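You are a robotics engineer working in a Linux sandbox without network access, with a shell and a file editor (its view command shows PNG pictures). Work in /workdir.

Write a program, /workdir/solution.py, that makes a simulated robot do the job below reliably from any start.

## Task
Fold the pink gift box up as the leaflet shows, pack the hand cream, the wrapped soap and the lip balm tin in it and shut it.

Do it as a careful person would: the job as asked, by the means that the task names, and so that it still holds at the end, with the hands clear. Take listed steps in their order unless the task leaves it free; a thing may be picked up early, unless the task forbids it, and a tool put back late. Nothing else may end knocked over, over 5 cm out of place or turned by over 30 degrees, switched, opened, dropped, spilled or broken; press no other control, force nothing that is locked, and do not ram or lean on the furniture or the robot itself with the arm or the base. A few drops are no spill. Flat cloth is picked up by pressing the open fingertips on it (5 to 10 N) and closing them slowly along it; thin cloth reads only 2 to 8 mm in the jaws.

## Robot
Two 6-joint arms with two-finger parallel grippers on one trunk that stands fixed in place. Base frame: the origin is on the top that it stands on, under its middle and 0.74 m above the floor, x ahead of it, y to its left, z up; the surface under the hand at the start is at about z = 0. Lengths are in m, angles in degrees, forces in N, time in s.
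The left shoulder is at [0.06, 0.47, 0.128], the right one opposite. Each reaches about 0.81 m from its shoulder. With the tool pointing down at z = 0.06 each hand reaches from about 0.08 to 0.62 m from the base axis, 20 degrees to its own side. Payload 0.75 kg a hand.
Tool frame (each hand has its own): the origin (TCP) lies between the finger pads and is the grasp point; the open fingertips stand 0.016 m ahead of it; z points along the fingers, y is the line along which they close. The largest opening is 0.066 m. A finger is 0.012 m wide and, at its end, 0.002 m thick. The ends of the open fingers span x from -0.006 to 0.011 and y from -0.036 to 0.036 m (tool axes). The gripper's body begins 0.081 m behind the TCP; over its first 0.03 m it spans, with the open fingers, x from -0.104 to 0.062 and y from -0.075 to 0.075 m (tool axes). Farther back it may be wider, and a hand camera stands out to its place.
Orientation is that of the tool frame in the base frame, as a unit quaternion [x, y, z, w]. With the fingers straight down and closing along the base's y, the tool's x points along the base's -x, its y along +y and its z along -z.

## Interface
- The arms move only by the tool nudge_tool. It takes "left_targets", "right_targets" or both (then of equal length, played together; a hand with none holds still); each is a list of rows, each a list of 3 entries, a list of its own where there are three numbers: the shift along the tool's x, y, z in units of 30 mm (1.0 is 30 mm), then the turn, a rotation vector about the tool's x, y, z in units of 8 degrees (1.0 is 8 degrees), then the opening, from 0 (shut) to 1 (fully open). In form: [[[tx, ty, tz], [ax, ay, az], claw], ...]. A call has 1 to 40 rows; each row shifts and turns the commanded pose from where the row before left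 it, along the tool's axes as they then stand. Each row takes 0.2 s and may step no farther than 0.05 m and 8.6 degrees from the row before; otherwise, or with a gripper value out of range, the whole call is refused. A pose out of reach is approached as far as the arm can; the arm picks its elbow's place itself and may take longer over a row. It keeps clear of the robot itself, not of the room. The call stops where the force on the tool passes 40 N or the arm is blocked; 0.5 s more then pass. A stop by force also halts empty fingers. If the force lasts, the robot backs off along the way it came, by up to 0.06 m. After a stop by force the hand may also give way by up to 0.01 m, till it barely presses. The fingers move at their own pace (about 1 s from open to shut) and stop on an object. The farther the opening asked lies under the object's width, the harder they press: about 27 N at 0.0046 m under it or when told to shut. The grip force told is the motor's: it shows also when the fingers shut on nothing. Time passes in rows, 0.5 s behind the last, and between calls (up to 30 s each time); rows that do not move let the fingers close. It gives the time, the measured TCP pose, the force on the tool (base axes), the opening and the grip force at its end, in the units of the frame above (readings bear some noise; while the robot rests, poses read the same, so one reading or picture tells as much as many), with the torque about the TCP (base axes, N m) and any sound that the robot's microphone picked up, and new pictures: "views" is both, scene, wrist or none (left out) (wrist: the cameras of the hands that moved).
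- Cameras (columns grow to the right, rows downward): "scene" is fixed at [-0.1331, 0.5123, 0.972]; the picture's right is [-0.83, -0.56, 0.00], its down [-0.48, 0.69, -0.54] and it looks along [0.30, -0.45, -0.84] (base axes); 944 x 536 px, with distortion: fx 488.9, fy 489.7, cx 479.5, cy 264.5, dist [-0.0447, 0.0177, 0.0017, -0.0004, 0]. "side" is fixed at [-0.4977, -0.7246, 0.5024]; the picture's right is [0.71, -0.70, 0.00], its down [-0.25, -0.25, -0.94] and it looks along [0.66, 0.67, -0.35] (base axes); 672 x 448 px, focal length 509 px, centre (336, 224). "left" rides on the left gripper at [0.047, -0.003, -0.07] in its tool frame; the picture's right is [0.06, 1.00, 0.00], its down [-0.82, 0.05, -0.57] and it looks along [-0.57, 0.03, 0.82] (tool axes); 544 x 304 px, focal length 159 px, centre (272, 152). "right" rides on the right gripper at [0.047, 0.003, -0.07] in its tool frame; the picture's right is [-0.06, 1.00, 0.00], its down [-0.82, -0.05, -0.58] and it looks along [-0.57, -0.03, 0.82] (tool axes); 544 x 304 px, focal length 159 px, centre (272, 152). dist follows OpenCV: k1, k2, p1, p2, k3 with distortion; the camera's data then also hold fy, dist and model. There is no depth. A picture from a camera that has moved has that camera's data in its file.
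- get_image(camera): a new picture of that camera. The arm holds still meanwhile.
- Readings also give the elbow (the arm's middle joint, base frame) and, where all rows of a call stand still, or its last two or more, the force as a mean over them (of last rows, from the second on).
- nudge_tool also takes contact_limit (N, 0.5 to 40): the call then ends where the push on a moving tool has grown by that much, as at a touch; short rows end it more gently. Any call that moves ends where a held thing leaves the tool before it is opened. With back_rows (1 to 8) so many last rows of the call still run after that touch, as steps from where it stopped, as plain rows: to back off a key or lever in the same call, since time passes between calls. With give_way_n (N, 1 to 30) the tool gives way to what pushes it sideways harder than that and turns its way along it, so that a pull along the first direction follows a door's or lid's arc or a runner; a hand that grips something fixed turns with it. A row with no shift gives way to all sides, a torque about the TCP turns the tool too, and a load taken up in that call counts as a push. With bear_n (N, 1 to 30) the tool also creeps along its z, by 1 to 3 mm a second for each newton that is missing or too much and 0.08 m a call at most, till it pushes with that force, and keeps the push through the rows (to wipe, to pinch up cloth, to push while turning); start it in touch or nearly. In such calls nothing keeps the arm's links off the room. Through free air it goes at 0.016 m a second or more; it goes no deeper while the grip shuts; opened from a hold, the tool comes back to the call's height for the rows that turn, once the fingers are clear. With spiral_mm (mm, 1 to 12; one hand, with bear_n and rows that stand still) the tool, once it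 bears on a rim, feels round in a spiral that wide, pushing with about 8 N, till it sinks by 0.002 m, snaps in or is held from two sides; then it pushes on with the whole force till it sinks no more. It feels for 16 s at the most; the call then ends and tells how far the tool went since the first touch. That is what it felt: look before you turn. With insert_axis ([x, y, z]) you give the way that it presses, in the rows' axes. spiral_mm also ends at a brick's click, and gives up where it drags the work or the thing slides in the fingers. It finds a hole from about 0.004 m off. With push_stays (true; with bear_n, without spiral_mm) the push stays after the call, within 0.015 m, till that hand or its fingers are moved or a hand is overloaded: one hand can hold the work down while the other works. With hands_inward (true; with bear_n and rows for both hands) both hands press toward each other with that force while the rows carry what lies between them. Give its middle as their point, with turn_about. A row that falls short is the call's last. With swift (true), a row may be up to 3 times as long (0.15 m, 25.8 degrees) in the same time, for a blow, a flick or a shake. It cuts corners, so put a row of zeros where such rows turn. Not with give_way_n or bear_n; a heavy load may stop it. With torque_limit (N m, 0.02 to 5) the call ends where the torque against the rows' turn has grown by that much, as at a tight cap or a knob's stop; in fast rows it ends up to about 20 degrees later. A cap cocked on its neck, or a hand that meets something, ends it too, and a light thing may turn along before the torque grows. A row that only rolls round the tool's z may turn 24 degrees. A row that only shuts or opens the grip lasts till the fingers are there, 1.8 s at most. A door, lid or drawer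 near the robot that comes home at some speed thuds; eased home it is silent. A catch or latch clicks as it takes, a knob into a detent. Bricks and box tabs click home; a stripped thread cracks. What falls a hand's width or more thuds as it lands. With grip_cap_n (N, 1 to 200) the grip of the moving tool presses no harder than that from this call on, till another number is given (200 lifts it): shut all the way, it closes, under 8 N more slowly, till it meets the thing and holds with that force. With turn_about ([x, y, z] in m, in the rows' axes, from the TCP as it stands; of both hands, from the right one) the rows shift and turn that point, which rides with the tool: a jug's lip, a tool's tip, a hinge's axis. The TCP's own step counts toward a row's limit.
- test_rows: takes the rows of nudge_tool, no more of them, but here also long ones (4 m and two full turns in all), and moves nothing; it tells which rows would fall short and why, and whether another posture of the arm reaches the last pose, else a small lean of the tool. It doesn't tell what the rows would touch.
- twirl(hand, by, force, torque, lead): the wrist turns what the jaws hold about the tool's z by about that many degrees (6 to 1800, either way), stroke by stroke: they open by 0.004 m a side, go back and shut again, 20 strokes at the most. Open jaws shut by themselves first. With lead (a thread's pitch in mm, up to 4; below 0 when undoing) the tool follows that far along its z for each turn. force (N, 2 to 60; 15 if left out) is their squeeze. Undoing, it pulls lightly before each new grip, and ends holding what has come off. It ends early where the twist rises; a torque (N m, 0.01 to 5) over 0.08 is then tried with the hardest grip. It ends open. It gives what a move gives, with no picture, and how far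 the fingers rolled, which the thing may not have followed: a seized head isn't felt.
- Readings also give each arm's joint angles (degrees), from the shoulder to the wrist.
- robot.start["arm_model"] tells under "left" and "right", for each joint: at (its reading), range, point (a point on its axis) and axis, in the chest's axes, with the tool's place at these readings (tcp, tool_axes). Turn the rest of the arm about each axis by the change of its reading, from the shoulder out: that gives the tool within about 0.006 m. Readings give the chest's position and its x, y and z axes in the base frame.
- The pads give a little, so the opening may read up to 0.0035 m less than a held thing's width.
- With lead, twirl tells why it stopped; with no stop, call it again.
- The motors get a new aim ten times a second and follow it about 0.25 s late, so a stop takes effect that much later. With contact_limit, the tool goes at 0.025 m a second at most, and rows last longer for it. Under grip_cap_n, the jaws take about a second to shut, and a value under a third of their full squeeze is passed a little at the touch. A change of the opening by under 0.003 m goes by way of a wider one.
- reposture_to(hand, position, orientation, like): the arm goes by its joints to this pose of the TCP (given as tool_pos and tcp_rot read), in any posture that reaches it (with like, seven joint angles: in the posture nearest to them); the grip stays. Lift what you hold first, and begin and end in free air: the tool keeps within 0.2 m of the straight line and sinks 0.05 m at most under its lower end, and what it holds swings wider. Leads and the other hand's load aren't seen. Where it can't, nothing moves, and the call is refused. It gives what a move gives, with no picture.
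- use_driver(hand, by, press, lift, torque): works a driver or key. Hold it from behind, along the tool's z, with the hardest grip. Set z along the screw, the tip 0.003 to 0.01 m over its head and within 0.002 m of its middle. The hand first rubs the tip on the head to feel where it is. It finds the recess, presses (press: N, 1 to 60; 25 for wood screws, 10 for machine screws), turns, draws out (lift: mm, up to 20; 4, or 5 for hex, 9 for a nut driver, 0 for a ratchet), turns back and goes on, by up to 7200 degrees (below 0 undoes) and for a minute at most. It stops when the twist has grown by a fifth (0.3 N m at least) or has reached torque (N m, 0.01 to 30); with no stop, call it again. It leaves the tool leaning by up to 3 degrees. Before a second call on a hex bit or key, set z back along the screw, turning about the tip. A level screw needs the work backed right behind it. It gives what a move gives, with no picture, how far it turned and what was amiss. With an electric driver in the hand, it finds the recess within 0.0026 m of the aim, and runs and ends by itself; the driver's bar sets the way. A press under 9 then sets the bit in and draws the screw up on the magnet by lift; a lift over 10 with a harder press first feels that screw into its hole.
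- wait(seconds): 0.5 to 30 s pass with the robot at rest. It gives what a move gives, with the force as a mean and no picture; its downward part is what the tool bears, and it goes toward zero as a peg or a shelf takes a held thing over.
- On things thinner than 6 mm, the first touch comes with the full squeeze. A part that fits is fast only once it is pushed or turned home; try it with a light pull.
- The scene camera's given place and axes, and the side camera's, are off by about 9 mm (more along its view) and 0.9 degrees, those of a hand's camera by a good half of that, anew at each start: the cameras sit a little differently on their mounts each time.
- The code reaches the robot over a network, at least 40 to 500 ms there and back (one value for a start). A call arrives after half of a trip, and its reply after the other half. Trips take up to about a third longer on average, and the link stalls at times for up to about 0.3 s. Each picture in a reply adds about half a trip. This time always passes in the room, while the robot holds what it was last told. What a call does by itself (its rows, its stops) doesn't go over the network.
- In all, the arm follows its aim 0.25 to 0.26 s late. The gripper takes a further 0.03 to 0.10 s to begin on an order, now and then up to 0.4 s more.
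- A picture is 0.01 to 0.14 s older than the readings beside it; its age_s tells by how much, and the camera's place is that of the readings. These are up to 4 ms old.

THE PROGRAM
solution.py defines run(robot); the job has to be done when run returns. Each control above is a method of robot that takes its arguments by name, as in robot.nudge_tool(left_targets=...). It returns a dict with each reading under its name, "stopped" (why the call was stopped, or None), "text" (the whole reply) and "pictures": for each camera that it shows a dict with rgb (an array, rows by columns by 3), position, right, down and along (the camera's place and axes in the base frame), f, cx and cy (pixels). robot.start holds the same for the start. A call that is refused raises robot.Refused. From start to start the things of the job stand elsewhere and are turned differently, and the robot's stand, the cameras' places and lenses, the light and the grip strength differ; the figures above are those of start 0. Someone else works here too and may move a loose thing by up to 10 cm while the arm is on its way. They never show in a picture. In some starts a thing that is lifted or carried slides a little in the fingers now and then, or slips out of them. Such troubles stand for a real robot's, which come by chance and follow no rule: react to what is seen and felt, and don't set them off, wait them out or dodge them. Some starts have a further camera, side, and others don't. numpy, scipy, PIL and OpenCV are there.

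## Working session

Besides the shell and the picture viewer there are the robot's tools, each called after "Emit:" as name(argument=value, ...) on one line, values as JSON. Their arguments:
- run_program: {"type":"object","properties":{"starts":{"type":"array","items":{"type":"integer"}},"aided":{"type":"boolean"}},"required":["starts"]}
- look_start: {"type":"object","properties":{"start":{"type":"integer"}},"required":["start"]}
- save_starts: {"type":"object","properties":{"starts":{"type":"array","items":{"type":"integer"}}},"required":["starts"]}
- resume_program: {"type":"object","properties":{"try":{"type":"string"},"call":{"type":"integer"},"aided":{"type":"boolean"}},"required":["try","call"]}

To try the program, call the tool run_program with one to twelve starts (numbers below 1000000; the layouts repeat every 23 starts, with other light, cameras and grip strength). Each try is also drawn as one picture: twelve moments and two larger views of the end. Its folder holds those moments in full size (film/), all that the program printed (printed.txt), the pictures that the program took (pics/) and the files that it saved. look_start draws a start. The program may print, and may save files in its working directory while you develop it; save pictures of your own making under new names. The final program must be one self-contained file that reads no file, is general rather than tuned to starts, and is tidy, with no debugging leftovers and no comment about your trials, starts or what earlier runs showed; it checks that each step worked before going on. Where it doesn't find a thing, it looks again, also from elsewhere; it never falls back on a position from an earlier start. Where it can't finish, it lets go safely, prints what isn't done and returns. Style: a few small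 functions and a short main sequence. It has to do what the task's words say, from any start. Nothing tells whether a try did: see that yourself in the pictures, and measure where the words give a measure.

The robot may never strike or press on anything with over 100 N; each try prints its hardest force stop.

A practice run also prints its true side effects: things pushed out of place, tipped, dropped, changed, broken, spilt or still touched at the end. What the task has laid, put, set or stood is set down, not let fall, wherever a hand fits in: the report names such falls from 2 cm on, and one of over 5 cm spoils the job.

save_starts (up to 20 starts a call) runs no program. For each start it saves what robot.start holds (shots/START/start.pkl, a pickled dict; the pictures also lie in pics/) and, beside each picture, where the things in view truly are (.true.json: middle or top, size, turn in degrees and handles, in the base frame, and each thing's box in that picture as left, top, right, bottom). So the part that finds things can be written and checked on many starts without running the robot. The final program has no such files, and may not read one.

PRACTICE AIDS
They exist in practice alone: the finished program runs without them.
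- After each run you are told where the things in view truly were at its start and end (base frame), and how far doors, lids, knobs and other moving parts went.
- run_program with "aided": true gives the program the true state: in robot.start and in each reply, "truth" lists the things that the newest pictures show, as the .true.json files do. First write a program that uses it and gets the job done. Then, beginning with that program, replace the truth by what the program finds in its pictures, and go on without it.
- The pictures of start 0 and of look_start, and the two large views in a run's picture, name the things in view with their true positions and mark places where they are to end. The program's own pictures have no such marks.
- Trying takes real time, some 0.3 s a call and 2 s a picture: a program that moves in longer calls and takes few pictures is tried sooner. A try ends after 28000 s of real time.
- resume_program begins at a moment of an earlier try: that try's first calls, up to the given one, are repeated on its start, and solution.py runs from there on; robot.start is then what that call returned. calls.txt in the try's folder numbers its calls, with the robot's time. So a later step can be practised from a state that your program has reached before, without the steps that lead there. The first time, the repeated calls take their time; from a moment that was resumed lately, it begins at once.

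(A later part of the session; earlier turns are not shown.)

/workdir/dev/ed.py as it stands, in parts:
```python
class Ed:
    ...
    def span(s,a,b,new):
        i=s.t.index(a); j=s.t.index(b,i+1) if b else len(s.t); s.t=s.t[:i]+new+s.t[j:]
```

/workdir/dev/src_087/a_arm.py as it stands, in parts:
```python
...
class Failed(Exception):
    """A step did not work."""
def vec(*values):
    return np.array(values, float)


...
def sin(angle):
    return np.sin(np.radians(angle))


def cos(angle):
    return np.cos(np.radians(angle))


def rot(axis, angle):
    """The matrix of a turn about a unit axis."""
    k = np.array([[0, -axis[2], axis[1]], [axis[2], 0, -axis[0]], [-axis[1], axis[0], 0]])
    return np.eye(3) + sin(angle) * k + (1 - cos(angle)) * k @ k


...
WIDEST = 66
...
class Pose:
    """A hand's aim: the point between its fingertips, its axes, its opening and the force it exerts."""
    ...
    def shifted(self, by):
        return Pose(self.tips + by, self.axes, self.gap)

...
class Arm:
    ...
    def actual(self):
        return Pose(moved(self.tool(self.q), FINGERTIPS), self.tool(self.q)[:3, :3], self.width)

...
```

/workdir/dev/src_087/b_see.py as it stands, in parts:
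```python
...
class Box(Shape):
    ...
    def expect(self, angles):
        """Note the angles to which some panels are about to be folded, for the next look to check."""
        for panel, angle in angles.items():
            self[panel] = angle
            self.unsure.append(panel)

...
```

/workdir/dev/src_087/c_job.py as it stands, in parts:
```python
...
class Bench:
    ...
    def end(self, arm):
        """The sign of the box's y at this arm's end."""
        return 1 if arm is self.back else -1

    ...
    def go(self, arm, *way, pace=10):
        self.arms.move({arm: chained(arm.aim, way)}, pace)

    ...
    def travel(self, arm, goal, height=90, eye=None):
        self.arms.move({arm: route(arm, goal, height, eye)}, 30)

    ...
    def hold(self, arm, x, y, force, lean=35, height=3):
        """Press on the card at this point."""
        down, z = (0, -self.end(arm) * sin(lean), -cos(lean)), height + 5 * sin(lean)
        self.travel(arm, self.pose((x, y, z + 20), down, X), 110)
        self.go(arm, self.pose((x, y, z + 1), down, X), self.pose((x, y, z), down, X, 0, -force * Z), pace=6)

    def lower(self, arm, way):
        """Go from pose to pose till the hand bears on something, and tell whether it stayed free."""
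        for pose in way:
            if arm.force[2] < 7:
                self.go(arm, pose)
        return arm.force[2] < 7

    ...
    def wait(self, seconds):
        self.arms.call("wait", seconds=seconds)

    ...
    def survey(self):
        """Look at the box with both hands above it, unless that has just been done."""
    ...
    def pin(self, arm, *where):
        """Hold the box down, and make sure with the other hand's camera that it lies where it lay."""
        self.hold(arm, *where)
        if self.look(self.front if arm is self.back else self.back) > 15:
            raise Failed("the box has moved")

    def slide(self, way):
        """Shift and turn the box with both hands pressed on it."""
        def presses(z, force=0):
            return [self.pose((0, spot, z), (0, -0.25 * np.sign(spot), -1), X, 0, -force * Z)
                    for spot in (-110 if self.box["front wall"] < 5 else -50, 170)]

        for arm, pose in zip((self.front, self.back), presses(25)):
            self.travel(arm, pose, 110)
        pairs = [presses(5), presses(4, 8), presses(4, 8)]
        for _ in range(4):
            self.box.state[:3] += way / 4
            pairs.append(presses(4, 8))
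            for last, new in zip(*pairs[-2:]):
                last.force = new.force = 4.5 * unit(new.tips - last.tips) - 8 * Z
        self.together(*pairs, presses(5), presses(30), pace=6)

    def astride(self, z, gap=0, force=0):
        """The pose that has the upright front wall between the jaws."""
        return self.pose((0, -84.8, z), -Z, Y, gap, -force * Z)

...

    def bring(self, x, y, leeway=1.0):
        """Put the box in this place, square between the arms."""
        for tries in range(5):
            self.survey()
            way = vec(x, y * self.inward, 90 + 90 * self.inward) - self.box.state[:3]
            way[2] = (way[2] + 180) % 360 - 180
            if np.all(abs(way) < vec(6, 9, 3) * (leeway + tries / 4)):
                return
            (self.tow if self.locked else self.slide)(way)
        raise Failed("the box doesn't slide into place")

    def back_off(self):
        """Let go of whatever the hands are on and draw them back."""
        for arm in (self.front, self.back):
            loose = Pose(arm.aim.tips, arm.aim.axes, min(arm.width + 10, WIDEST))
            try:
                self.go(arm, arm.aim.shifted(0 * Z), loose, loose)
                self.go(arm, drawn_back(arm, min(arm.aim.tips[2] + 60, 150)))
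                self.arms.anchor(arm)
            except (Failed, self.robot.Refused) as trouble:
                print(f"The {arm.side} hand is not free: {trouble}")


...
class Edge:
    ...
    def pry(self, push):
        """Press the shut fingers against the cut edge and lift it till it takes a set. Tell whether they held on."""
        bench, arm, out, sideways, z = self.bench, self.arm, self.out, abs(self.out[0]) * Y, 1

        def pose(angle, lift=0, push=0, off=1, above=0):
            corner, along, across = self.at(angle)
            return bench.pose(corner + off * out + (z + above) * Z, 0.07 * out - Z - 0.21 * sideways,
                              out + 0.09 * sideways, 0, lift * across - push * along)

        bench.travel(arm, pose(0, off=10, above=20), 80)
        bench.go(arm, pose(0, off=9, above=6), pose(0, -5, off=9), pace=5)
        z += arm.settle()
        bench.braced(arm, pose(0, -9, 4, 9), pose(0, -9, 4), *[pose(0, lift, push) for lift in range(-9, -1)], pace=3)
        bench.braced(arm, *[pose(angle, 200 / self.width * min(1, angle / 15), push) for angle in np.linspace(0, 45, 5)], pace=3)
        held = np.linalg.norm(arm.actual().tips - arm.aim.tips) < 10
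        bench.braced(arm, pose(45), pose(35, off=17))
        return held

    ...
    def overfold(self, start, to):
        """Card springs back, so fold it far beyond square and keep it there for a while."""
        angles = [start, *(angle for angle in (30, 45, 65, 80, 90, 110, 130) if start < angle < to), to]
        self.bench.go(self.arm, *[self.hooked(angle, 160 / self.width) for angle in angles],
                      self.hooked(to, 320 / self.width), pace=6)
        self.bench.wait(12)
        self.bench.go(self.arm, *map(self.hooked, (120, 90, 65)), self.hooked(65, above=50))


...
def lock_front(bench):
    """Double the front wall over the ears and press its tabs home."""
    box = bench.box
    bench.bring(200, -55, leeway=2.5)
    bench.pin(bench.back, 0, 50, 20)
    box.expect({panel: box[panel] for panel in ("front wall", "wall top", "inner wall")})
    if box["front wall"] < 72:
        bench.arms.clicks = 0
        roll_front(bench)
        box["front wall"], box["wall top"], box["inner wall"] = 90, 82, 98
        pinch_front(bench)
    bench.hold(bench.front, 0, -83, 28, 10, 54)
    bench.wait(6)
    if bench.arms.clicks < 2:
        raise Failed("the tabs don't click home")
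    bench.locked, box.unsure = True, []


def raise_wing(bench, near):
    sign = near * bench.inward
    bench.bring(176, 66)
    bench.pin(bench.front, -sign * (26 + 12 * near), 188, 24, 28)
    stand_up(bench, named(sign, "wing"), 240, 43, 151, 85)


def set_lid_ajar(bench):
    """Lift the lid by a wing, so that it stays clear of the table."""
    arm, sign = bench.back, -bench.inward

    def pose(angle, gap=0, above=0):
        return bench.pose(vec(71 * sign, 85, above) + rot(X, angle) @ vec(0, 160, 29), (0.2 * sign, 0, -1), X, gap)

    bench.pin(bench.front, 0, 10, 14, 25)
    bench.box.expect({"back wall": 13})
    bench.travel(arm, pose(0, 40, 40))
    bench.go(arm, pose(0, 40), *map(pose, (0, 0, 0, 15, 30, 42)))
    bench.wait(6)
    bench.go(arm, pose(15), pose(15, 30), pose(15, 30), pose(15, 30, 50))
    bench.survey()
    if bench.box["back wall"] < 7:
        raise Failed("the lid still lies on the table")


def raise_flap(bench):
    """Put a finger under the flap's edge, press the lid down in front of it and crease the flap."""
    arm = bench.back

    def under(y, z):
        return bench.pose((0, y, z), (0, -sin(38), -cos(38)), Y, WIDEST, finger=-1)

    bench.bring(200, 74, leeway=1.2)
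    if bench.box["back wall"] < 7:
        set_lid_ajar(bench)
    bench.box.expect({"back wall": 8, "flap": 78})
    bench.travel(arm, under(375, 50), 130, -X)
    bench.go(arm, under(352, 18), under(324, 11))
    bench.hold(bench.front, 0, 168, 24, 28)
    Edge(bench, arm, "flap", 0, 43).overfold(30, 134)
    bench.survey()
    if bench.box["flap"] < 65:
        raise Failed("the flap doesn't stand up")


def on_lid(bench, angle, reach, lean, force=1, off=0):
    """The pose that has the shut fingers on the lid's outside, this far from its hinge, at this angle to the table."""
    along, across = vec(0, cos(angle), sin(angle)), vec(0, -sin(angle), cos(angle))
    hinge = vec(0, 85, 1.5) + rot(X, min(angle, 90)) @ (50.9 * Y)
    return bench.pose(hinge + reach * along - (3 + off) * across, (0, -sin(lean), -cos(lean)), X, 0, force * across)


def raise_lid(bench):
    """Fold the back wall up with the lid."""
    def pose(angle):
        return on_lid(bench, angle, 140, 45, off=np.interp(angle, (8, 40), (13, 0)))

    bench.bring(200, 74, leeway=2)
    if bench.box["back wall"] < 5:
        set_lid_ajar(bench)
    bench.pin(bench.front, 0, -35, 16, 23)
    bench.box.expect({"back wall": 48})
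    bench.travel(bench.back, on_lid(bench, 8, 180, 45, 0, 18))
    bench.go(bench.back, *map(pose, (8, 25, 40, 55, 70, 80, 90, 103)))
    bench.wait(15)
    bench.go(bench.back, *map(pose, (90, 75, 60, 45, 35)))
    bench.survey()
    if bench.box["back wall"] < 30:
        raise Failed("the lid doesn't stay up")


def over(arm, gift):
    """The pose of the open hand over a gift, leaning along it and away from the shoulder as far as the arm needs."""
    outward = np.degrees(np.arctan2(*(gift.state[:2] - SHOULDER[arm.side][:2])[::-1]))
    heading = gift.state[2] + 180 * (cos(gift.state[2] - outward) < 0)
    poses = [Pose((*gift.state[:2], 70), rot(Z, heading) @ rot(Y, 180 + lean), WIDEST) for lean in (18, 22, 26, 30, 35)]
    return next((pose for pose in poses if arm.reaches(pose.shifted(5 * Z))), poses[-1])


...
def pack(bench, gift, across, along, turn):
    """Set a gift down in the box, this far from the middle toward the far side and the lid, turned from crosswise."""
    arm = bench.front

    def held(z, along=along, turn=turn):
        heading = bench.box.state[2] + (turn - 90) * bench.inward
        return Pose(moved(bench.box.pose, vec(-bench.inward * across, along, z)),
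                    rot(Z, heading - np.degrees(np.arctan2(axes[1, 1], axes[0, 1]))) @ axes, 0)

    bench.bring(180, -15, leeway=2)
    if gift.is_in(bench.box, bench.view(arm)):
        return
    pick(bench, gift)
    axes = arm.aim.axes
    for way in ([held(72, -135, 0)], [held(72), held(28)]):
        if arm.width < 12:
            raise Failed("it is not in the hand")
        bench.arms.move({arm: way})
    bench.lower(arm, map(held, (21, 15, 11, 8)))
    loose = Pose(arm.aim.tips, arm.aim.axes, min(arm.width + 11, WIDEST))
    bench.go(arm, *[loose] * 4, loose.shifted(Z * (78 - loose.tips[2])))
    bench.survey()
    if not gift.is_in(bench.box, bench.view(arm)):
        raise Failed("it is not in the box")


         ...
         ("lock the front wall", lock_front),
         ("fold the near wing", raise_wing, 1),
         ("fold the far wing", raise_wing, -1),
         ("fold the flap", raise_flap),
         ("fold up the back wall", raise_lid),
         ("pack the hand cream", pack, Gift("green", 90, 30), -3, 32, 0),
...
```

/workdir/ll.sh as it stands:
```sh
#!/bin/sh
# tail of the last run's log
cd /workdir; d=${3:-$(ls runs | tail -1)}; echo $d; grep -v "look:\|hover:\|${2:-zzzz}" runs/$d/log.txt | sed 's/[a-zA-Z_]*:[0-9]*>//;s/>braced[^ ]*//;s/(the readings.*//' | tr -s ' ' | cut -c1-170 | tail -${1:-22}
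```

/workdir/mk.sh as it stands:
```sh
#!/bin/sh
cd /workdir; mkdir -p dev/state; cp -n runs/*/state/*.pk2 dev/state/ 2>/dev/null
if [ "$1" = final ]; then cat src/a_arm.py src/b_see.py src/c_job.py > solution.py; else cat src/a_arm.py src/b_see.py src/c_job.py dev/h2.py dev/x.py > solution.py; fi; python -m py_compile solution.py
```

View /workdir/t.png

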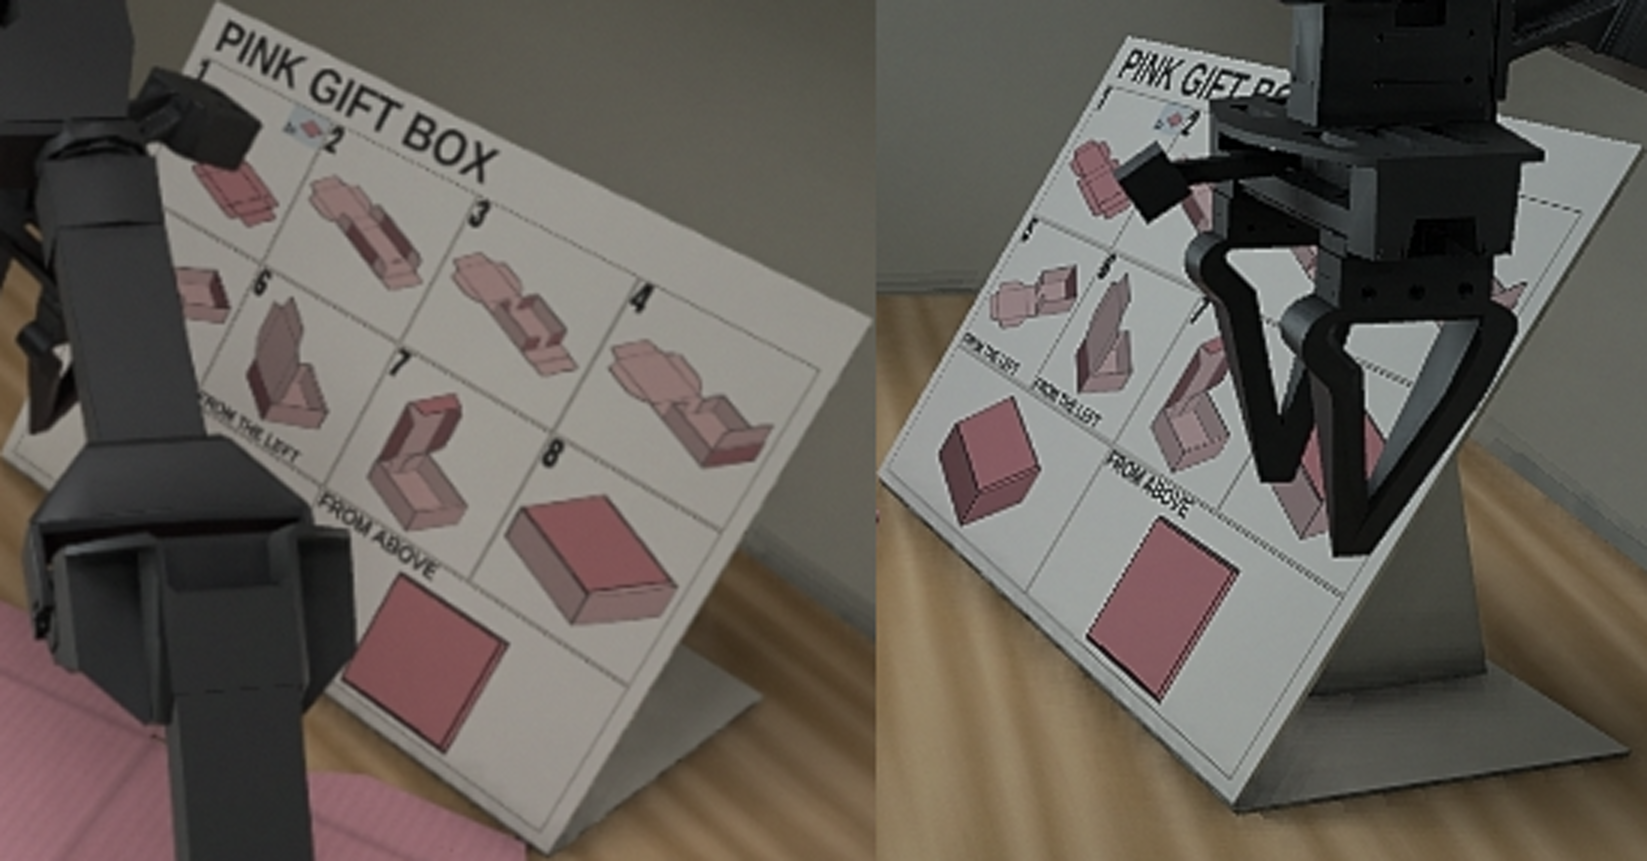

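```bash
cd /workdir && cat > /tmp/e.py <<'EOF'
from dev.ed import Ed
with Ed('src/c_job.py') as e:
    # small robustness changes
    e.sub('''np.linspace(0, 45, 5)], pace=3)
        held = np.linalg.norm(arm.actual().tips - arm.aim.tips) < 10''','''np.linspace(0, 45, 5)], pace=6)
        held = np.linalg.norm(arm.actual().tips - arm.aim.tips) < 12''')
    e.sub('''[presses(5), presses(4, 8), presses(4, 8)]''','''[presses(6), presses(5, 8), presses(5, 8)]''')
    e.sub('''pairs.append(presses(4, 8))''','''pairs.append(presses(5, 8))''')
    e.sub('''*pairs, presses(5), presses(30)''','''*pairs, presses(6), presses(30)''')
    e.sub('''([held(72, -135, 0)], [held(72), held(28)])''','''([held(80, -135, 0)], [held(80), held(32)])''')
    e.sub('''map(held, (21, 15, 11, 8))''','''map(held, (26, 20, 15, 11, 8))''')
    e.sub('''10, 54)
    bench.wait(6)''','''10, 54)
    bench.wait(12)''')
    e.sub('''        """Let go of whatever the hands are on and draw them back."""
        for arm in (self.front, self.back):
            loose = Pose(arm.aim.tips, arm.aim.axes, min(arm.width + 10, WIDEST))
            try:
''','''        """Set down what the hands hold, let go and draw them back."""
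        for arm in (self.front, self.back):
            try:
                if arm.width > arm.aim.gap + 20:
                    self.lower(arm, [arm.aim.shifted(-drop * Z) for drop in np.arange(0, arm.aim.tips[2] - 5, 4)])
                loose = Pose(arm.aim.tips, arm.aim.axes, min(arm.width + 10, WIDEST))
''')
    # leaflet order
    e.span('''    def astride(''','''    def bring(''','''    def astride(self, z, gap=0, force=0, tilt=0):
        """The pose that has the front wall between the jaws, with the box tipped forward by tilt."""
        turn = rot(X, tilt)
        return self.pose(vec(0, -89.7, 0) + turn @ vec(0, 4.9, z), turn @ -Z, Y, gap, -force * Z)

    def seize(self):
        self.travel(self.front, self.astride(70, 36), 110, -X)
        self.go(self.front, self.astride(30, 36), *[self.astride(30)] * 3, pace=7)

    def release(self):
        self.go(self.front, self.astride(30, 0, 2), *[self.astride(30, 30)] * 3, self.astride(80, 30), pace=7)

    def tow(self, way):
        """Shift and turn the box by its front wall."""
        self.seize()
        poses = []
        for _ in range(4):
            self.box.state[:3] += way / 4
            poses.append(self.astride(30, 0, 2))
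        self.go(self.front, *poses, pace=7)
        self.release()

''')
    e.sub('''        """Press on the card at this point."""
        down, z = (0, -self.end(arm) * sin(lean), -cos(lean)), height + 5 * sin(lean)
        self.travel(arm, self.pose((x, y, z + 20), down, X), 110)
        self.go(arm, self.pose((x, y, z + 1), down, X), self.pose((x, y, z), down, X, 0, -force * Z), pace=6)
''','''        """Press on the card at this point. A lid that stands up is laid back on the table by that."""
        def pose(angle, above, force=0):
            point = 85 * Y + rot(X, angle) @ vec(x, y - 85, height + 5 * sin(lean) + above)
            return self.pose(point, (0, -self.end(arm) * sin(lean), -cos(lean)), X, 0, -force * Z)

        raised = max(self.box["back wall"], 0) if y > 85 else 0
        self.travel(arm, pose(raised, 20), 110)
        self.go(arm, *[pose(angle, 1) for angle in np.arange(raised, 3, -12)], pose(0, 1), pose(0, 0, force), pace=6)
''')
    e.span('''def set_lid_ajar(''','''def raise_flap(''','')
    e.sub('''    if bench.box["back wall"] < 7:
        set_lid_ajar(bench)
''','')
    e.sub('''    bench.pin(bench.front, -sign * (26 + 12 * near), 188, 24, 28)
''','''    bench.pin(bench.front, -sign * (26 + 12 * near), 188, 24, 28)
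    bench.box.expect({"back wall": 15})
''')
    e.span('''def raise_lid(''','''def over(''','''def raise_lid(bench, reach, seconds):
    """Fold the back wall up with the lid, which the fingers first meet this far from its hinge."""
    def pose(angle):
        return on_lid(bench, angle, np.interp(angle, (55, 80), (reach, 140)), 45, off=np.interp(angle, (8, 40), (13, 0)))

    bench.bring(200, 74, leeway=2)
    lies_flat = bench.box["back wall"] < 6
    if lies_flat:
        bench.seize()
        bench.go(bench.front, bench.astride(30, tilt=14), pace=3)
    bench.travel(bench.back, on_lid(bench, 8, reach + 45, 45, 0, 18))
    bench.go(bench.back, pose(8))
    if lies_flat:
        bench.release()
    bench.hold(bench.front, 0, -35, 16, 23)
    bench.box.expect({"back wall": 48})
    bench.go(bench.back, *map(pose, (25, 40, 55, 70, 80, 90, 103)))
    bench.wait(seconds)
    bench.go(bench.back, *map(pose, (90, 75, 60, 45, 35)))
    bench.survey()
    if bench.box["back wall"] < 30:
        raise Failed("the lid doesn't stay up")


''')
    e.sub('''         ("fold the near wing"''','''         ("fold up the back wall", raise_lid, 185, 3),
         ("fold the near wing"''')
    e.sub('''("fold up the back wall", raise_lid),''','''("stand the lid up again", raise_lid, 140, 15),''')
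EOF
PYTHONPATH=. python /tmp/e.py; grep -n "def expect" -A8 src/b_see.py; grep -n "def track" -A32 src/b_see.py; cat dry2.py | head -40
```

```text
212:    def expect(self, angles):
213-        """Note the angles to which some panels are about to be folded, for the next look to check."""
214-        for panel, angle in angles.items():
215-            self[panel] = angle
216-            self.unsure.append(panel)
217-
218-    @staticmethod
219-    @functools.lru_cache(maxsize=64)
220-    def frames(*state):
246:    def track(self, views):
247-        """Whether the views, the first of them from the scene camera, show the box. Its state follows them."""
248-        stayed = self.scan(views, self.state)
249-        elsewhere = self.search(views[0], range(-40, 41, 4), 130)[0]
250-        self.state = max(self.scan(views, stayed), self.scan(views, elsewhere), key=lambda state: self.score(views, state))
251-        slack = [6 * (panel in self.unsure or "ear" in panel and self[panel] < 0) + 2 * (panel == "back wall" and self[panel] > 0)
252-                 for panel in PANELS]
253-        if self.fit(views, vec(20, 20, 8, *slack), (14, 9, 6, 4, 3, 3)) < 30:
254-            return False
255-        self.unsure = []
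256-        return True
257-
258-
259-def filled(colour):
260-    """A map of a colour with each larger patch made convex, which takes in its label."""
261-    patches = cv2.morphologyEx(np.uint8(colour > 0.5), cv2.MORPH_CLOSE, np.ones((7, 7)))
262-    solid = 0 * patches
263-    for border in cv2.findContours(patches, cv2.RETR_EXTERNAL, cv2.CHAIN_APPROX_NONE)[0]:
264-        if len(border) > 40:
265-            cv2.fillConvexPoly(solid, cv2.convexHull(border), 1)
266-    return np.maximum(colour * cv2.dilate(solid, np.ones((5, 5))), cv2.erode(solid, np.ones((3, 3))))
267-
268-
269-class Gift(Shape):
270-    """A gift that lies flat, its x along its length. Its state goes on with the height of its underside."""
271-
272-    height, grain = 19.5, 2
273-
274-    def __init__(self, colour, length, width):
275-        self.colour, self.width, self.round, self.state = colour, width, length == width, np.zeros(4)
276-        self.rim = mirrored((length / 2, -width / 2), (length / 2, width / 2))
277-        if self.round:
278-            self.rim = outline(*(width / 2 * vec(cos(angle), sin(angle)) for angle in range(0, 360, 8)))
# dry run of solution.py on an ideal robot: dry.py START | dry.py TAG
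import sys,pickle,json,runpy,os,copy,numpy as np,shutil
from scipy.spatial.transform import Rotation as Ro
a=sys.argv[1]; SEEN=set()
from scipy.spatial import cKDTree
import inspect
def boxp(*r): return np.stack(np.meshgrid(*[np.linspace(a,b,int((b-a)/14)+2) for a,b in r]),-1).reshape(-1,3)
BODY=np.vstack([boxp((-40,25),(-75,75),(-111,-81)),boxp((-104,0),(-23,23),(-135,-85)),boxp((25,62),(-13,13),(-100,-62)),boxp((-30,30),(-30,30),(-225,-111))])
def hand(p,Q,c):
    f=[(x*(5+d*0.33)+2.5,sg*(c*33+t*(2+d*0.42)),16-d) for d in (0,15,30,45,60) for x in (-1,1) for sg in (-1,1) for t in (0,1)]
    return p*1000+Q.apply(np.vstack([BODY,f]))
def clear(H):
    P=np.vstack(H); pole=np.hypot(P[:,0]+0.36*np.maximum(P[:,2]-45,0),P[:,1])-np.where(P[:,2]<28,47,np.where(P[:,2]<75,32,20))
    return dict(hands=cKDTree(H[0]).query(H[1])[0].min(),pole=pole.min(),leaflet=np.where((abs(P[:,1]+10)<275)&(P[:,2]<270),(330+0.73*P[:,2]-P[:,0])*0.8,99).min(),table=min(h[:len(BODY),2].min() for h in H))
class R:
    class Refused(Exception): pass
    def __init__(s): s.start=st; s.r=dict(st); s.r['text']=''; s.r['stopped']=None; s.n=0
    def out(s):
        s.n+=1
        for t in s.r['truth']:
            if 'now' in t: t['now']=20
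        return dict(s.r)
    def put(s,c,yaw):
        for t in s.r['truth']:
            if t['name'].endswith('inside'): t['top']=list(c/1000); t['yaw']=yaw
    def get_image(s,**k): return s.out()
    def wait(s,**k): return s.out()
    def reposture_to(s,hand,position,orientation,like): s.r[hand+'_tool_pos']=position; s.r[hand+'_tcp_rot']=orientation; return s.out()
    def nudge_tool(s,**k):
        S={h:[np.array(s.r[h+'_tool_pos']),Ro.from_quat(s.r[h+'_tcp_rot']),s.r[h+'_grip_width']/0.066] for h in ('left','right')}; low={}
        for i in range(max(len(k.get(h+'_targets',[])) for h in S)):
            for h,(p,Q,c) in S.items():
                if h+'_targets' in k: d,w,c=k[h+'_targets'][i]; S[h]=[p+Q.apply(d)*0.03,Q*Ro.from_rotvec(np.radians(w)*8),c]
            H=[hand(*v) for v in S.values()]
            for n,v in clear(H).items():
                if n=='hands' and v<low.get(n,999): pt=H[1][cKDTree(H[0]).query(H[1])[0].argmin()]; info=[Q.inv().apply(pt-p*1000).round() for p,Q,c in S.values()]
                low[n]=min(low.get(n,999),v)
        for h,(p,Q,c) in S.items(): s.r[h+'_tool_pos']=list(p); s.r[h+'_tcp_rot']=list(Q.as_quat()); s.r[h+'_grip_width']=c*0.066
        bad={n:round(v) for n,v in low.items() if (n=='pole' and v<25 if CMD else v<(20 if n=='hands' else 5))}
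        where='>'.join(f'{f.function}:{f.lineno}' for f in inspect.stack()[::-1] if 'c_job' in f.filename and f.function not in('f','play','move','go','run','attempt'))
```

```bash
cd /workdir && cat > /tmp/e.py <<'EOF'
from dev.ed import Ed
with Ed('src/c_job.py') as e:
    e.sub('''        self.travel(arm, pose(raised, 20), 110)
''','''        self.travel(arm, pose(raised, 20), 110)
        self.box["back wall"] -= raised
''')
    e.sub('''    bench.box.expect({"back wall": 8, "flap": 78})
''','')
    e.sub('''    bench.hold(bench.front, 0, 168, 24, 28)
''','''    bench.hold(bench.front, 0, 168, 24, 28)
    bench.box.expect({"back wall": 15, "flap": 78})
''')
EOF
PYTHONPATH=. python /tmp/e.py; sed -n 232,245p src/b_see.py; sed -n 41,80p dry2.py | cut -c1-220; grep MARK runs/087_start100/log.txt | sed -n 6p; ls runs/087_start100/state | tr '\n' ' '
```

```text
                faces += [moved(frames[name], points + rise * Z) for rise in (-1.5, 1.5)]
            else:
                m = self.frames(*(state if like is None else like))[name]
                faces.append(moved(frames[name], points + 1.5 * np.sign(m[:3, 2] @ (eye - m[:3, 3])) * Z))
        return faces

    def scan(self, views, state):
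        """The state with each unsure crease at the angle that fits best, or as it was if the views tell nothing."""
        for slot in map(self.slot, self.unsure):
            trials = np.tile(state, (26, 1))
            trials[1:, slot] = range(0, 125, 5)
            state = max(trials, key=lambda trial: self.score(views, trial) - 1.5 * abs(trial[slot] - self.state[slot]))
        return state

        if bad and where not in SEEN: SEEN.add(where); print('NEAR',bad,where,*(info if 'hands' in bad else []))
        s.r['time']+=0.5+0.2*max(len(k.get(h+'_targets',[])) for h in ('left','right')); return s.out()

import cv2
st=pickle.load(open(f'shots/{a}/start.pkl','rb')); T={t['name']:t for t in json.load(open(f'shots/{a}/pics/000_scene.true.json'))['things']}; st['truth']=[]
for c in ('left','right','side'):
    if os.path.exists(f'shots/{a}/pics/000_{c}.true.json'): T.update({t['name']:t for t in json.load(open(f'shots/{a}/pics/000_{c}.true.json'))['things']})
G={}
for f in ('a_arm','b_see','c_job'): exec(compile(open(f'/workdir/src/{f}.py').read(),f'/workdir/src/{f}.py','exec'),G)
CMD='cmd' in sys.argv; G['STIFFNESS']*=1 if CMD else 1000; G['Arm'].settle=lambda s:0; B=[]; I=G['Bench'].__init__; G['Bench'].__init__=lambda s,r:(I(s,r),B.append(s))[0]
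pose=lambda t:[t['centre'][0]*1000,t['centre'][1]*1000,t['yaw']]
fing={h:np.median([cv2.imread(f).max(2) for f in __import__('glob').glob(f'runs/062_start5/pics/*{h}.png')],0)<48 for h in ('left','right')}
GIFTS=dict(zip(('hand cream','wrapped soap','lip balm tin'),[x[2] for x in G['STEPS'] if x[0].startswith('pack')])); GS={k:np.r_[pose(T[k]),9] if k in T else np.r_[pose(T['gift goods board']),9] for k in GIFTS}; HELD=[]
_n=R.nudge_tool
def nudge(s,**k):
    o=_n(s,**k); h=B[0].front.side; Q=Ro.from_quat(o[h+'_tcp_rot']); p=np.array(o[h+'_tool_pos'])*1000+Q.apply([3,0,16])
    if h+'_targets' in k:
        if k[h+'_targets'][-1][2]>0.1: HELD.clear()
        elif not HELD: HELD.extend(n for n in GS if np.linalg.norm(p-GS[n][[0,1,3]])<15)
    for n in HELD: x=Q.apply([1,0,0]); GS[n]=np.r_[p[:2],np.degrees(np.arctan2(x[1],x[0])),3]; o[h+'_grip_width']=s.r[h+'_grip_width']=GIFTS[n].width/1000
    return o
R.nudge_tool=nudge
def get_image(s,camera):
    p=dict(st['pictures'][camera]); b=B[0]
    if camera!='scene':
        fr=lambda r:G['frame'](Ro.from_quat(r[camera+'_tcp_rot']).as_matrix(),np.array(r[camera+'_tool_pos'])*1000)
        m=fr(s.r)@np.linalg.inv(fr(st))@G['camera_pose'](p); p.update(right=m[:3,0],down=m[:3,1],along=m[:3,2],position=m[:3,3]/1000)
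    v=G['View'](p); box=G['Box'](0,0); box.state[:3]=pose(T['pink gift box'])
    if b.scene_pose is not None: box=b.box
    im=np.zeros_like(p['rgb']); im[:]=(160,125,85); im[cv2.morphologyEx(box.draw(v,box.state),cv2.MORPH_CLOSE,np.ones((3,3)))>0]=(185,125,130)
    for k,g in GIFTS.items():
        im[g.draw(v,GS[k])>0]={'green':(60,100,70),'purple':(110,90,140),'gold':(150,115,40)}[g.colour]
    if camera!='scene': im[fing[camera]]=35
    p['rgb']=im; return {'pictures':{camera:p},'text':'taken'}
R.get_image=get_image; r=R(); r.r['text']='click'
if len(sys.argv)>2: G['Bench'].look=lambda s,*a,**k:s.box.unsure.clear() or 0
A=G['attempt']
def attempt(b,name,step,*x):
    if CMD and b.scene_pose is not None: b.arms.left.offsets=np.r_[3.5,0,0,0,0,0]; b.arms.right.offsets=np.r_[-3.5,0,0,0,0,0]
    try: step(b,*x)
MARK lock the front wall call 142 t 356.7 real 519
100.7_0.1804.pk2 169.2_0.1788.pk2 229.7_0.1794.pk2 24.0_0.2001.pk2 290.6_0.1797.pk2 356.7_0.2049.pk2 434.4_0.1784.pk2 485.0_0.1789.pk2 575.0_0.1784.pk2 623.1_0.1783.pk2 682.9_0.1787.pk2 721.1_0.1795.pk2 757.0_0.1789.pk2 842.2_0.1793.pk2 847.5_0.3180.pk2 
```

```bash
cd /workdir && timeout 500 python dry2.py 8 fast 2>&1 | cut -c1-170 | tail -22; echo "LAST=11; STATE='356.7_0.2049.pk2'" > dev/x.py; ./mk.sh
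```

```text
NEAR {'hands': 19} raise_side:330>stand_up:310><genexpr>:310>pry:280>braced:74>together:69 [-105.   42. -109.] [ -40.   75. -111.]
NEAR {'hands': 19} raise_side:330>stand_up:310><genexpr>:310>pry:282>braced:74>together:69 [-105.   42. -109.] [ -40.   75. -111.]
FAILED fold up the far side the fingers slip off the left side raise_side:330>stand_up:311
FAILED fold up the near side the fingers slip off the right side raise_side:330>stand_up:311
FAILED fold the near wing the fingers slip off the right wing raise_wing:437>stand_up:311
NEAR {'hands': 17} raise_wing:437>stand_up:310><genexpr>:310>pry:280>braced:74>together:69 [-110.   38.  -88.] [ -14.   75. -111.]
NEAR {'hands': 17} raise_wing:437>stand_up:310><genexpr>:310>pry:282>braced:74>together:69 [-110.   38.  -88.] [ -14.   75. -111.]
FAILED fold the far wing the fingers slip off the left wing raise_wing:437>stand_up:311
The box is folded, packed and shut.
dry ok 327 calls 703 s
```

Emit:
resume_program(try="087_start100", call=142, aided=true)

```text
start 100: the program ran to its end; ended at 1094 s after 405 calls; force stops 10, the hardest at 47 N; side effects: none; picture: runs/088_start100/film.png
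truly, at the start (base frame, m): pink gift box middle [0.159, -0.063, 0.002], turned -169.0 degrees; hand cream middle [0.231, 0.315, 0.019], turned -74.0 degrees; pink gift box inside top [0.159, -0.064, 0.003], turned -169.0 degrees; wrapped soap middle [0.161, 0.295, 0.019], turned -74.0 degrees; lip balm tin middle [0.088, 0.274, 0.019], turned -74.0 degrees; pink gift box lid flap middle [0.22, -0.379, 0.002], turned to 0.0 degrees (shut 90.0, open 0.0); gift goods board middle [0.159, 0.294, 0.005], turned -74.0 degrees; pink gift box left lid wing middle [0.296, -0.263, 0.002], turned to 0.0 degrees (shut 90.0, open 0.0); pink gift box lid middle [0.2, -0.278, 0.002], turned to 0.0 degrees (shut 90.0, open 0.0); pink gift box right lid wing middle [0.106, -0.3, 0.002], turned to 0.0 degrees (shut 90.0, open 0.0); pink gift box left back ear middle [0.285, -0.152, 0.002], turned to 0.0 degrees (shut 90.0, open 0.0); pink gift box left front ear middle [0.243, 0.068, 0.002], turned to -0.0 degrees (shut 90.0, open 0.0); pink gift box back wall middle [0.18, -0.173, 0.002], turned to -0.0 degrees (shut 90.0, open 0.0); pink gift box inner wall middle [0.127, 0.104, 0.002], turned to -0.0 degrees (shut 90.0, open 0.0); pink gift box wall top middle [0.133, 0.076, 0.002], turned to -0.0 degrees (shut 90.0, open 0.0); gift box leaflet middle [0.505, 0.035, 0.133], turned -94.0 degrees
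truly, at the end (base frame, m): pink gift box middle [0.196, 0.096, 0.002], turned -179.0 degrees; hand cream middle [0.231, 0.315, 0.019], turned -74.0 degrees; pink gift box inside top [0.196, 0.094, 0.003], turned -179.0 degrees; wrapped soap middle [0.161, 0.295, 0.019], turned -74.0 degrees; lip balm tin middle [0.088, 0.274, 0.019], turned -74.0 degrees; pink gift box lid middle [0.199, -0.106, 0.061], turned to 23.2 degrees (shut 90.0, open 0.0); pink gift box lid flap middle [0.201, -0.181, 0.128], turned to 27.8 degrees (shut 90.0, open 0.0); pink gift box left lid wing middle [0.274, -0.096, 0.079], turned to 97.0 degrees (shut 90.0, open 0.0); pink gift box back wall middle [0.198, -0.016, 0.007], turned to 13.1 degrees (shut 90.0, open 0.0); pink gift box right lid wing middle [0.124, -0.098, 0.079], turned to 94.0 degrees (shut 90.0, open 0.0); pink gift box left back ear middle [0.251, 0.013, 0.027], turned to 88.7 degrees (shut 90.0, open 0.0); pink gift box right back ear middle [0.144, 0.012, 0.027], turned to 89.9 degrees (shut 90.0, open 0.0); pink gift box left side middle [0.278, 0.097, 0.027], turned to 89.7 degrees (shut 90.0, open 0.0); pink gift box right side middle [0.115, 0.094, 0.027], turned to 90.0 degrees (shut 90.0, open 0.0); pink gift box wall top middle [0.195, 0.179, 0.053], turned to 81.2 degrees (shut 90.0, open 0.0); pink gift box inner wall middle [0.195, 0.175, 0.028], turned to 97.9 degrees (shut 90.0, open 0.0)
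truly, parts that move: pink gift box lid flap turns from 90 (shut) to 0 (open) degrees: 0 at the start, 0 to 52.2 on the way, 27.8 at the end; pink gift box left lid wing turns from 90 (shut) to 0 (open) degrees: 0 at the start, 0 to 163 on the way, 97 at the end; pink gift box lid turns from 90 (shut) to 0 (open) degrees: 0 at the start, -0.8 to 68.4 on the way, 23.2 at the end; pink gift box right lid wing turns from 90 (shut) to 0 (open) degrees: 0 at the start, 0 to 157.9 on the way, 94 at the end; pink gift box left back ear turns from 90 (shut) to 0 (open) degrees: 0 at the start, -43.4 to 152.1 on the way, 88.7 at the end; pink gift box left front ear turns from 90 (shut) to 0 (open) degrees: -0 at the start, -43.4 to 153.9 on the way, 89.6 at the end; pink gift box back wall turns from 90 (shut) to 0 (open) degrees: -0 at the start, -0.6 to 16.5 on the way, 13.1 at the end; pink gift box inner wall turns from 90 (shut) to 0 (open) degrees: -0 at the start, -0.4 to 108.9 on the way, 97.9 at the end
Trying to fold the flap: stopped in row 4 (left hand): the force on the tool passed its limit at 45 N (the readings are from after the stop); the commanded pose is now the measured one
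Trying to fold the flap: stopped in row 4 (left hand): the force on the tool passed its limit at 46 N (the readings are from after the stop); the commanded pose is now the measured one
Trying to fold the flap: stopped in row 4 (left hand): the force on the tool passed its limit at 47 N (the readings are from after the stop); the commanded pose is now the measured one
Trying to fold the flap: stopped in row 4 (left hand): the force on the tool passed its limit at 47 N (the readings are from after the stop); the commanded pose is now the measured one
Trying to fold the flap: stopped in row 4 (left hand): the force on the tool passed its limit at 45 N (the readings are from after the stop); the commanded pose is now the measured one
Trying to fold the flap: stopped in row 4 (left hand): the force on the tool passed its limit at 47 N (the readings are from after the stop); the commanded pose is now the measured one
Trying to fold the flap: stopped in row 4 (left hand): the force on the tool passed its limit at 46 N (the readings are from after the stop); the commanded pose is now the measured one
Trying to fold the flap: stopped in row 4 (left hand): the force on the tool passed its limit at 47 N (the readings are from after the stop); the commanded pose is now the measured one
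Trying to fold the flap: stopped in row 4 (left hand): the force on the tool passed its limit at 45 N (the readings are from after the stop); the commanded pose is now the measured one
Trying to fold the flap: stopped in row 4 (left hand): the force on the tool passed its limit at 46 N (the readings are from after the stop); the commanded pose is now the measured one
```

```bash
cd /workdir; ./ll.sh 400 "anchor\|pry\|back_off" | grep "=\|box\[\|look\|!!\|MARK" | sed 's/ w[0-9.]* / /' | cut -c1-140 | head -60
```

```text
 look 148 2 err [ 0.2 -3.6 0. ] RS 94/90
 . 151 bring:833>tow:822 F[ 0 -85 30] e[-0.5 -0.1 0.2] f[ 0 3 -1] box[199, 76, 2, -180, 0]
 look 158 2 err [ 0.5 -2.8 0.5] RS 94/90
 . 161 raise_lid:1110 F[ 0 -92 30] e[ 0.5 -0.2 -0.6] f[-1 3 -1] box[199, 79, 23, -180, 13]
 . 164 release:813 F[ 0 -85 80] e[ 0.9 -0.8 -0.8] f[-1 -1 -2] L=4 box[198, 87, 27, -179, 2]
 . 165 hold:732>travel:714 F[ 0 -35 25] e[1. 0. 0.4] f[0 1 1] BW=3 box[198, 91, 4, -179, 2]
 . 166 hold:734 F[ 0 -35 5] e[0. 0. 2.1] f[-3 3 22] BW=5 box[198, 91, 1, -179, 0]
 . 167 raise_lid:1117 B[ 0 96 192] e[ 0.4 -0.2 -0.2] f[2 3 0] F=2 L=62
 . 168 raise_lid:1117 B[ 0 56 189] e[-0.3 1.1 -2.4] f[1 4 0] L=68
 . 170 raise_lid:1119 B[ 0 281 133] e[ 0.2 -0.1 0.9] f[-2 -2 0] BW=16 L=32
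 look 177 2 err [ 1.3 -7.6 0.1] BW 41/16 L 0/32 RS 94/90
MARK fold up the back wall call 177 t 437.8 real 160
 . 179 bring:833>tow:817>seize:810 F[ 0 -85 30] e[-0.4 -0.8 -1.6] f[-2 -1 4] box[198, 86, 2, -179, 0]
 . 180 bring:833>tow:822 F[ 0 -85 30] e[ 0.8 0.1 -1.4] f[ 0 -2 2] box[175, 68, 2, -179, 0]
 look 188 2 err [ 1.9 -6.5 -1. ] BW 41/16 L 0/31 RS 94/90
 . 190 pin:783>hold:734 F[-38 188 5] e[1.1 0.4 3.1] f[-4 15 22] BW=14 L=16 box[175, 54, 58, -180, 29]
 look 192 1 err [0.7 9.3 0.7] BW 0/14 L 0/16 RS 94/90
 . 200 stand_up:949>overfold:936 B[ 40 240 29] e[-0.6 -0.3 0. ] f[ 3 -2 6] RW=153
 . 201 stand_up:949>overfold:938 RW=158
 . 202 stand_up:949>overfold:939 B[ 67 240 90] e[-0.7 0.4 -0.4] f[ 0 -1 -2] RW=94
 look 208 2 err [ 1.5 -2.1 0.1] BW 29/14 L 0/22 RS 94/90 RW 116/94
MARK fold the near wing call 208 t 510.5 real 300
 . 209 pin:783>hold:732>travel:714 F[ 14 162 73] e[ 1.6 -0.2 2.1] f[1 1 2] BW=12
 . 210 pin:783>hold:734 F[ 14 188 5] e[ 0.9 -0. 3.3] f[-4 15 21] L=14 box[172, 60, 51, -179, 25]
 look 212 1 err [ 2.3 3.1 -0.6] BW 0/12 L 0/14 RS 94/90 RW 116/94
 . 220 stand_up:949>overfold:936 B[-40 240 29] e[-0.2 -1.2 -2.2] f[-3 -3 4] LW=159
 . 221 stand_up:949>overfold:938 LW=163
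 . 222 stand_up:949>overfold:939 B[-67 240 90] e[-0.5 -0. -0.8] f[ 1 0 -2] LW=97
 look 228 2 err [ 0.4 -1.3 0.2] BW 28/12 L 0/20 LW 114/97 RS 94/90 RW 116/94
MARK fold the far wing call 228 t 562.5 real 412
 . 230 bring:833>tow:817>seize:810 F[ 0 -85 30] e[-0. -0.7 -1.5] f[ 1 -2 4] IW=99
 . 231 bring:833>tow:822 F[ 0 -85 30] e[ 1. -1. -0.8] f[ 1 -2 0] box[198, 77, 2, 180, 0]
 look 239 2 err [ 0.9 -2.2 0.2] BW 27/12 L 0/20 LW 114/97 RS 94/90 RW 116/94
 . 241 raise_flap:1085 B[ 0 298 31] e[ 0.2 0.8 -0.9] f[2 1 0] L=23
 . 242 hold:732>travel:714 F[ 0 148 60] e[ 3.2 -0.6 1.2] f[-1 1 2] BW=13
 . 243 hold:734 F[ 0 168 5] e[-1.6 3. 18. ] f[-3 4 32] F=18 L=38 box[201, 62, 21, 180, 13]
 . 244 overfold:936 B[ 0 268 37] e[-3.5 37.5 -9.1] f[-3 5 4] F=31 L=35 box[202, 68, 20, 180, 13]
!! Trying to fold the flap: stopped in row 4 (left hand): the force on the tool passed its limit at 45 N 
 look 262 2 err [-0.7 2.7 0.4] BW 29/13 L 0/23 F 38/15 LW 114/97 RS 94/90 RW 116/94
 . 264 bring:833>tow:817>seize:810 F[ 0 -85 30] e[-1.1 -1.2 -0.6] f[-1 0 4] box[199, 99, 2, -179, 0]
 . 265 bring:833>tow:822 F[ 0 -85 30] e[-0.5 -1.4 -0.8] f[ 2 -3 1] box[200, 77, 2, 180, 0]
 look 273 2 err [0.4 3.2 0.1] BW 32/13 L 0/23 F 38/15 LW 114/97 RS 94/90 RW 116/94
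 . 275 raise_flap:1085 B[ 0 298 31] e[ 0.7 0.4 -0.6] f[2 2 2] box[200, 79, 2, 180, 0]
 . 277 hold:734 F[ 0 168 5] e[-1.6 1.9 17.6] f[-2 2 32] F=25 L=37 box[202, 68, 21, 180, 13]
 . 278 overfold:936 B[ 0 268 37] e[-2.6 36.6 -9.1] f[-2 1 0] F=30 box[203, 73, 20, 180, 13]
!! Trying to fold the flap: stopped in row 4 (left hand): the force on the tool passed its limit at 46 N 
 look 296 2 err [-0.1 1. 0.4] BW 29/13 L 0/23 F 37/17 LW 114/97 RS 94/90 RW 116/94
 . 298 bring:833>tow:817>seize:810 F[ 0 -85 30] e[-0.4 -1.2 -1.1] f[-1 0 6] box[201, 101, 2, -180, 0]
 . 299 bring:833>tow:822 F[ 0 -85 30] e[ 0.2 -2.4 -1.1] f[ 1 -3 2] box[200, 78, 2, -180, 0]
 look 307 2 err [0.7 3.6 0.1] BW 32/13 L 0/23 F 37/17 LW 114/97 RS 94/90 RW 116/94
 . 309 raise_flap:1085 B[ 0 298 31] e[-0.2 1. -0.6] f[1 2 1] box[200, 80, 2, -180, 0]
 . 311 hold:734 F[ 0 168 5] e[ 0. 1.6 17.3] f[-2 1 37] F=26 L=37 box[202, 70, 21, 180, 13]
 . 312 overfold:936 B[ 0 268 37] e[ -2.8 37.2 -10.1] f[-2 1 0] F=31 L=35 box[203, 74, 21, 180, 13]
!! Trying to fold the flap: stopped in row 4 (left hand): the force on the tool passed its limit at 47 N 
 look 330 2 err [-0.8 0. 0.6] BW 30/13 L 0/23 F 35/17 LW 114/97 RS 94/90 RW 116/94
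 . 332 bring:833>tow:817>seize:810 F[ 0 -85 30] e[-1.2 -0.4 -0.1] f[0 1 6] box[200, 100, 2, -180, 0]
 . 333 bring:833>tow:822 F[ 0 -85 30] e[ 0.3 -1.6 -0.2] f[ 1 -3 2] box[199, 77, 2, 180, 0]
 look 341 2 err [ 0.3 2.8 -0. ] BW 32/13 L 0/23 F 35/17 LW 114/97 RS 94/90 RW 116/94
 . 343 raise_flap:1085 B[ 0 298 31] e[-0.1 0.8 -1. ] f[2 2 0] box[199, 79, 2, 180, 0]
 . 345 hold:734 F[ 0 168 5] e[-0.4 1.3 17.3] f[-2 -2 37] F=30 L=36 box[201, 69, 21, 180, 13]
```

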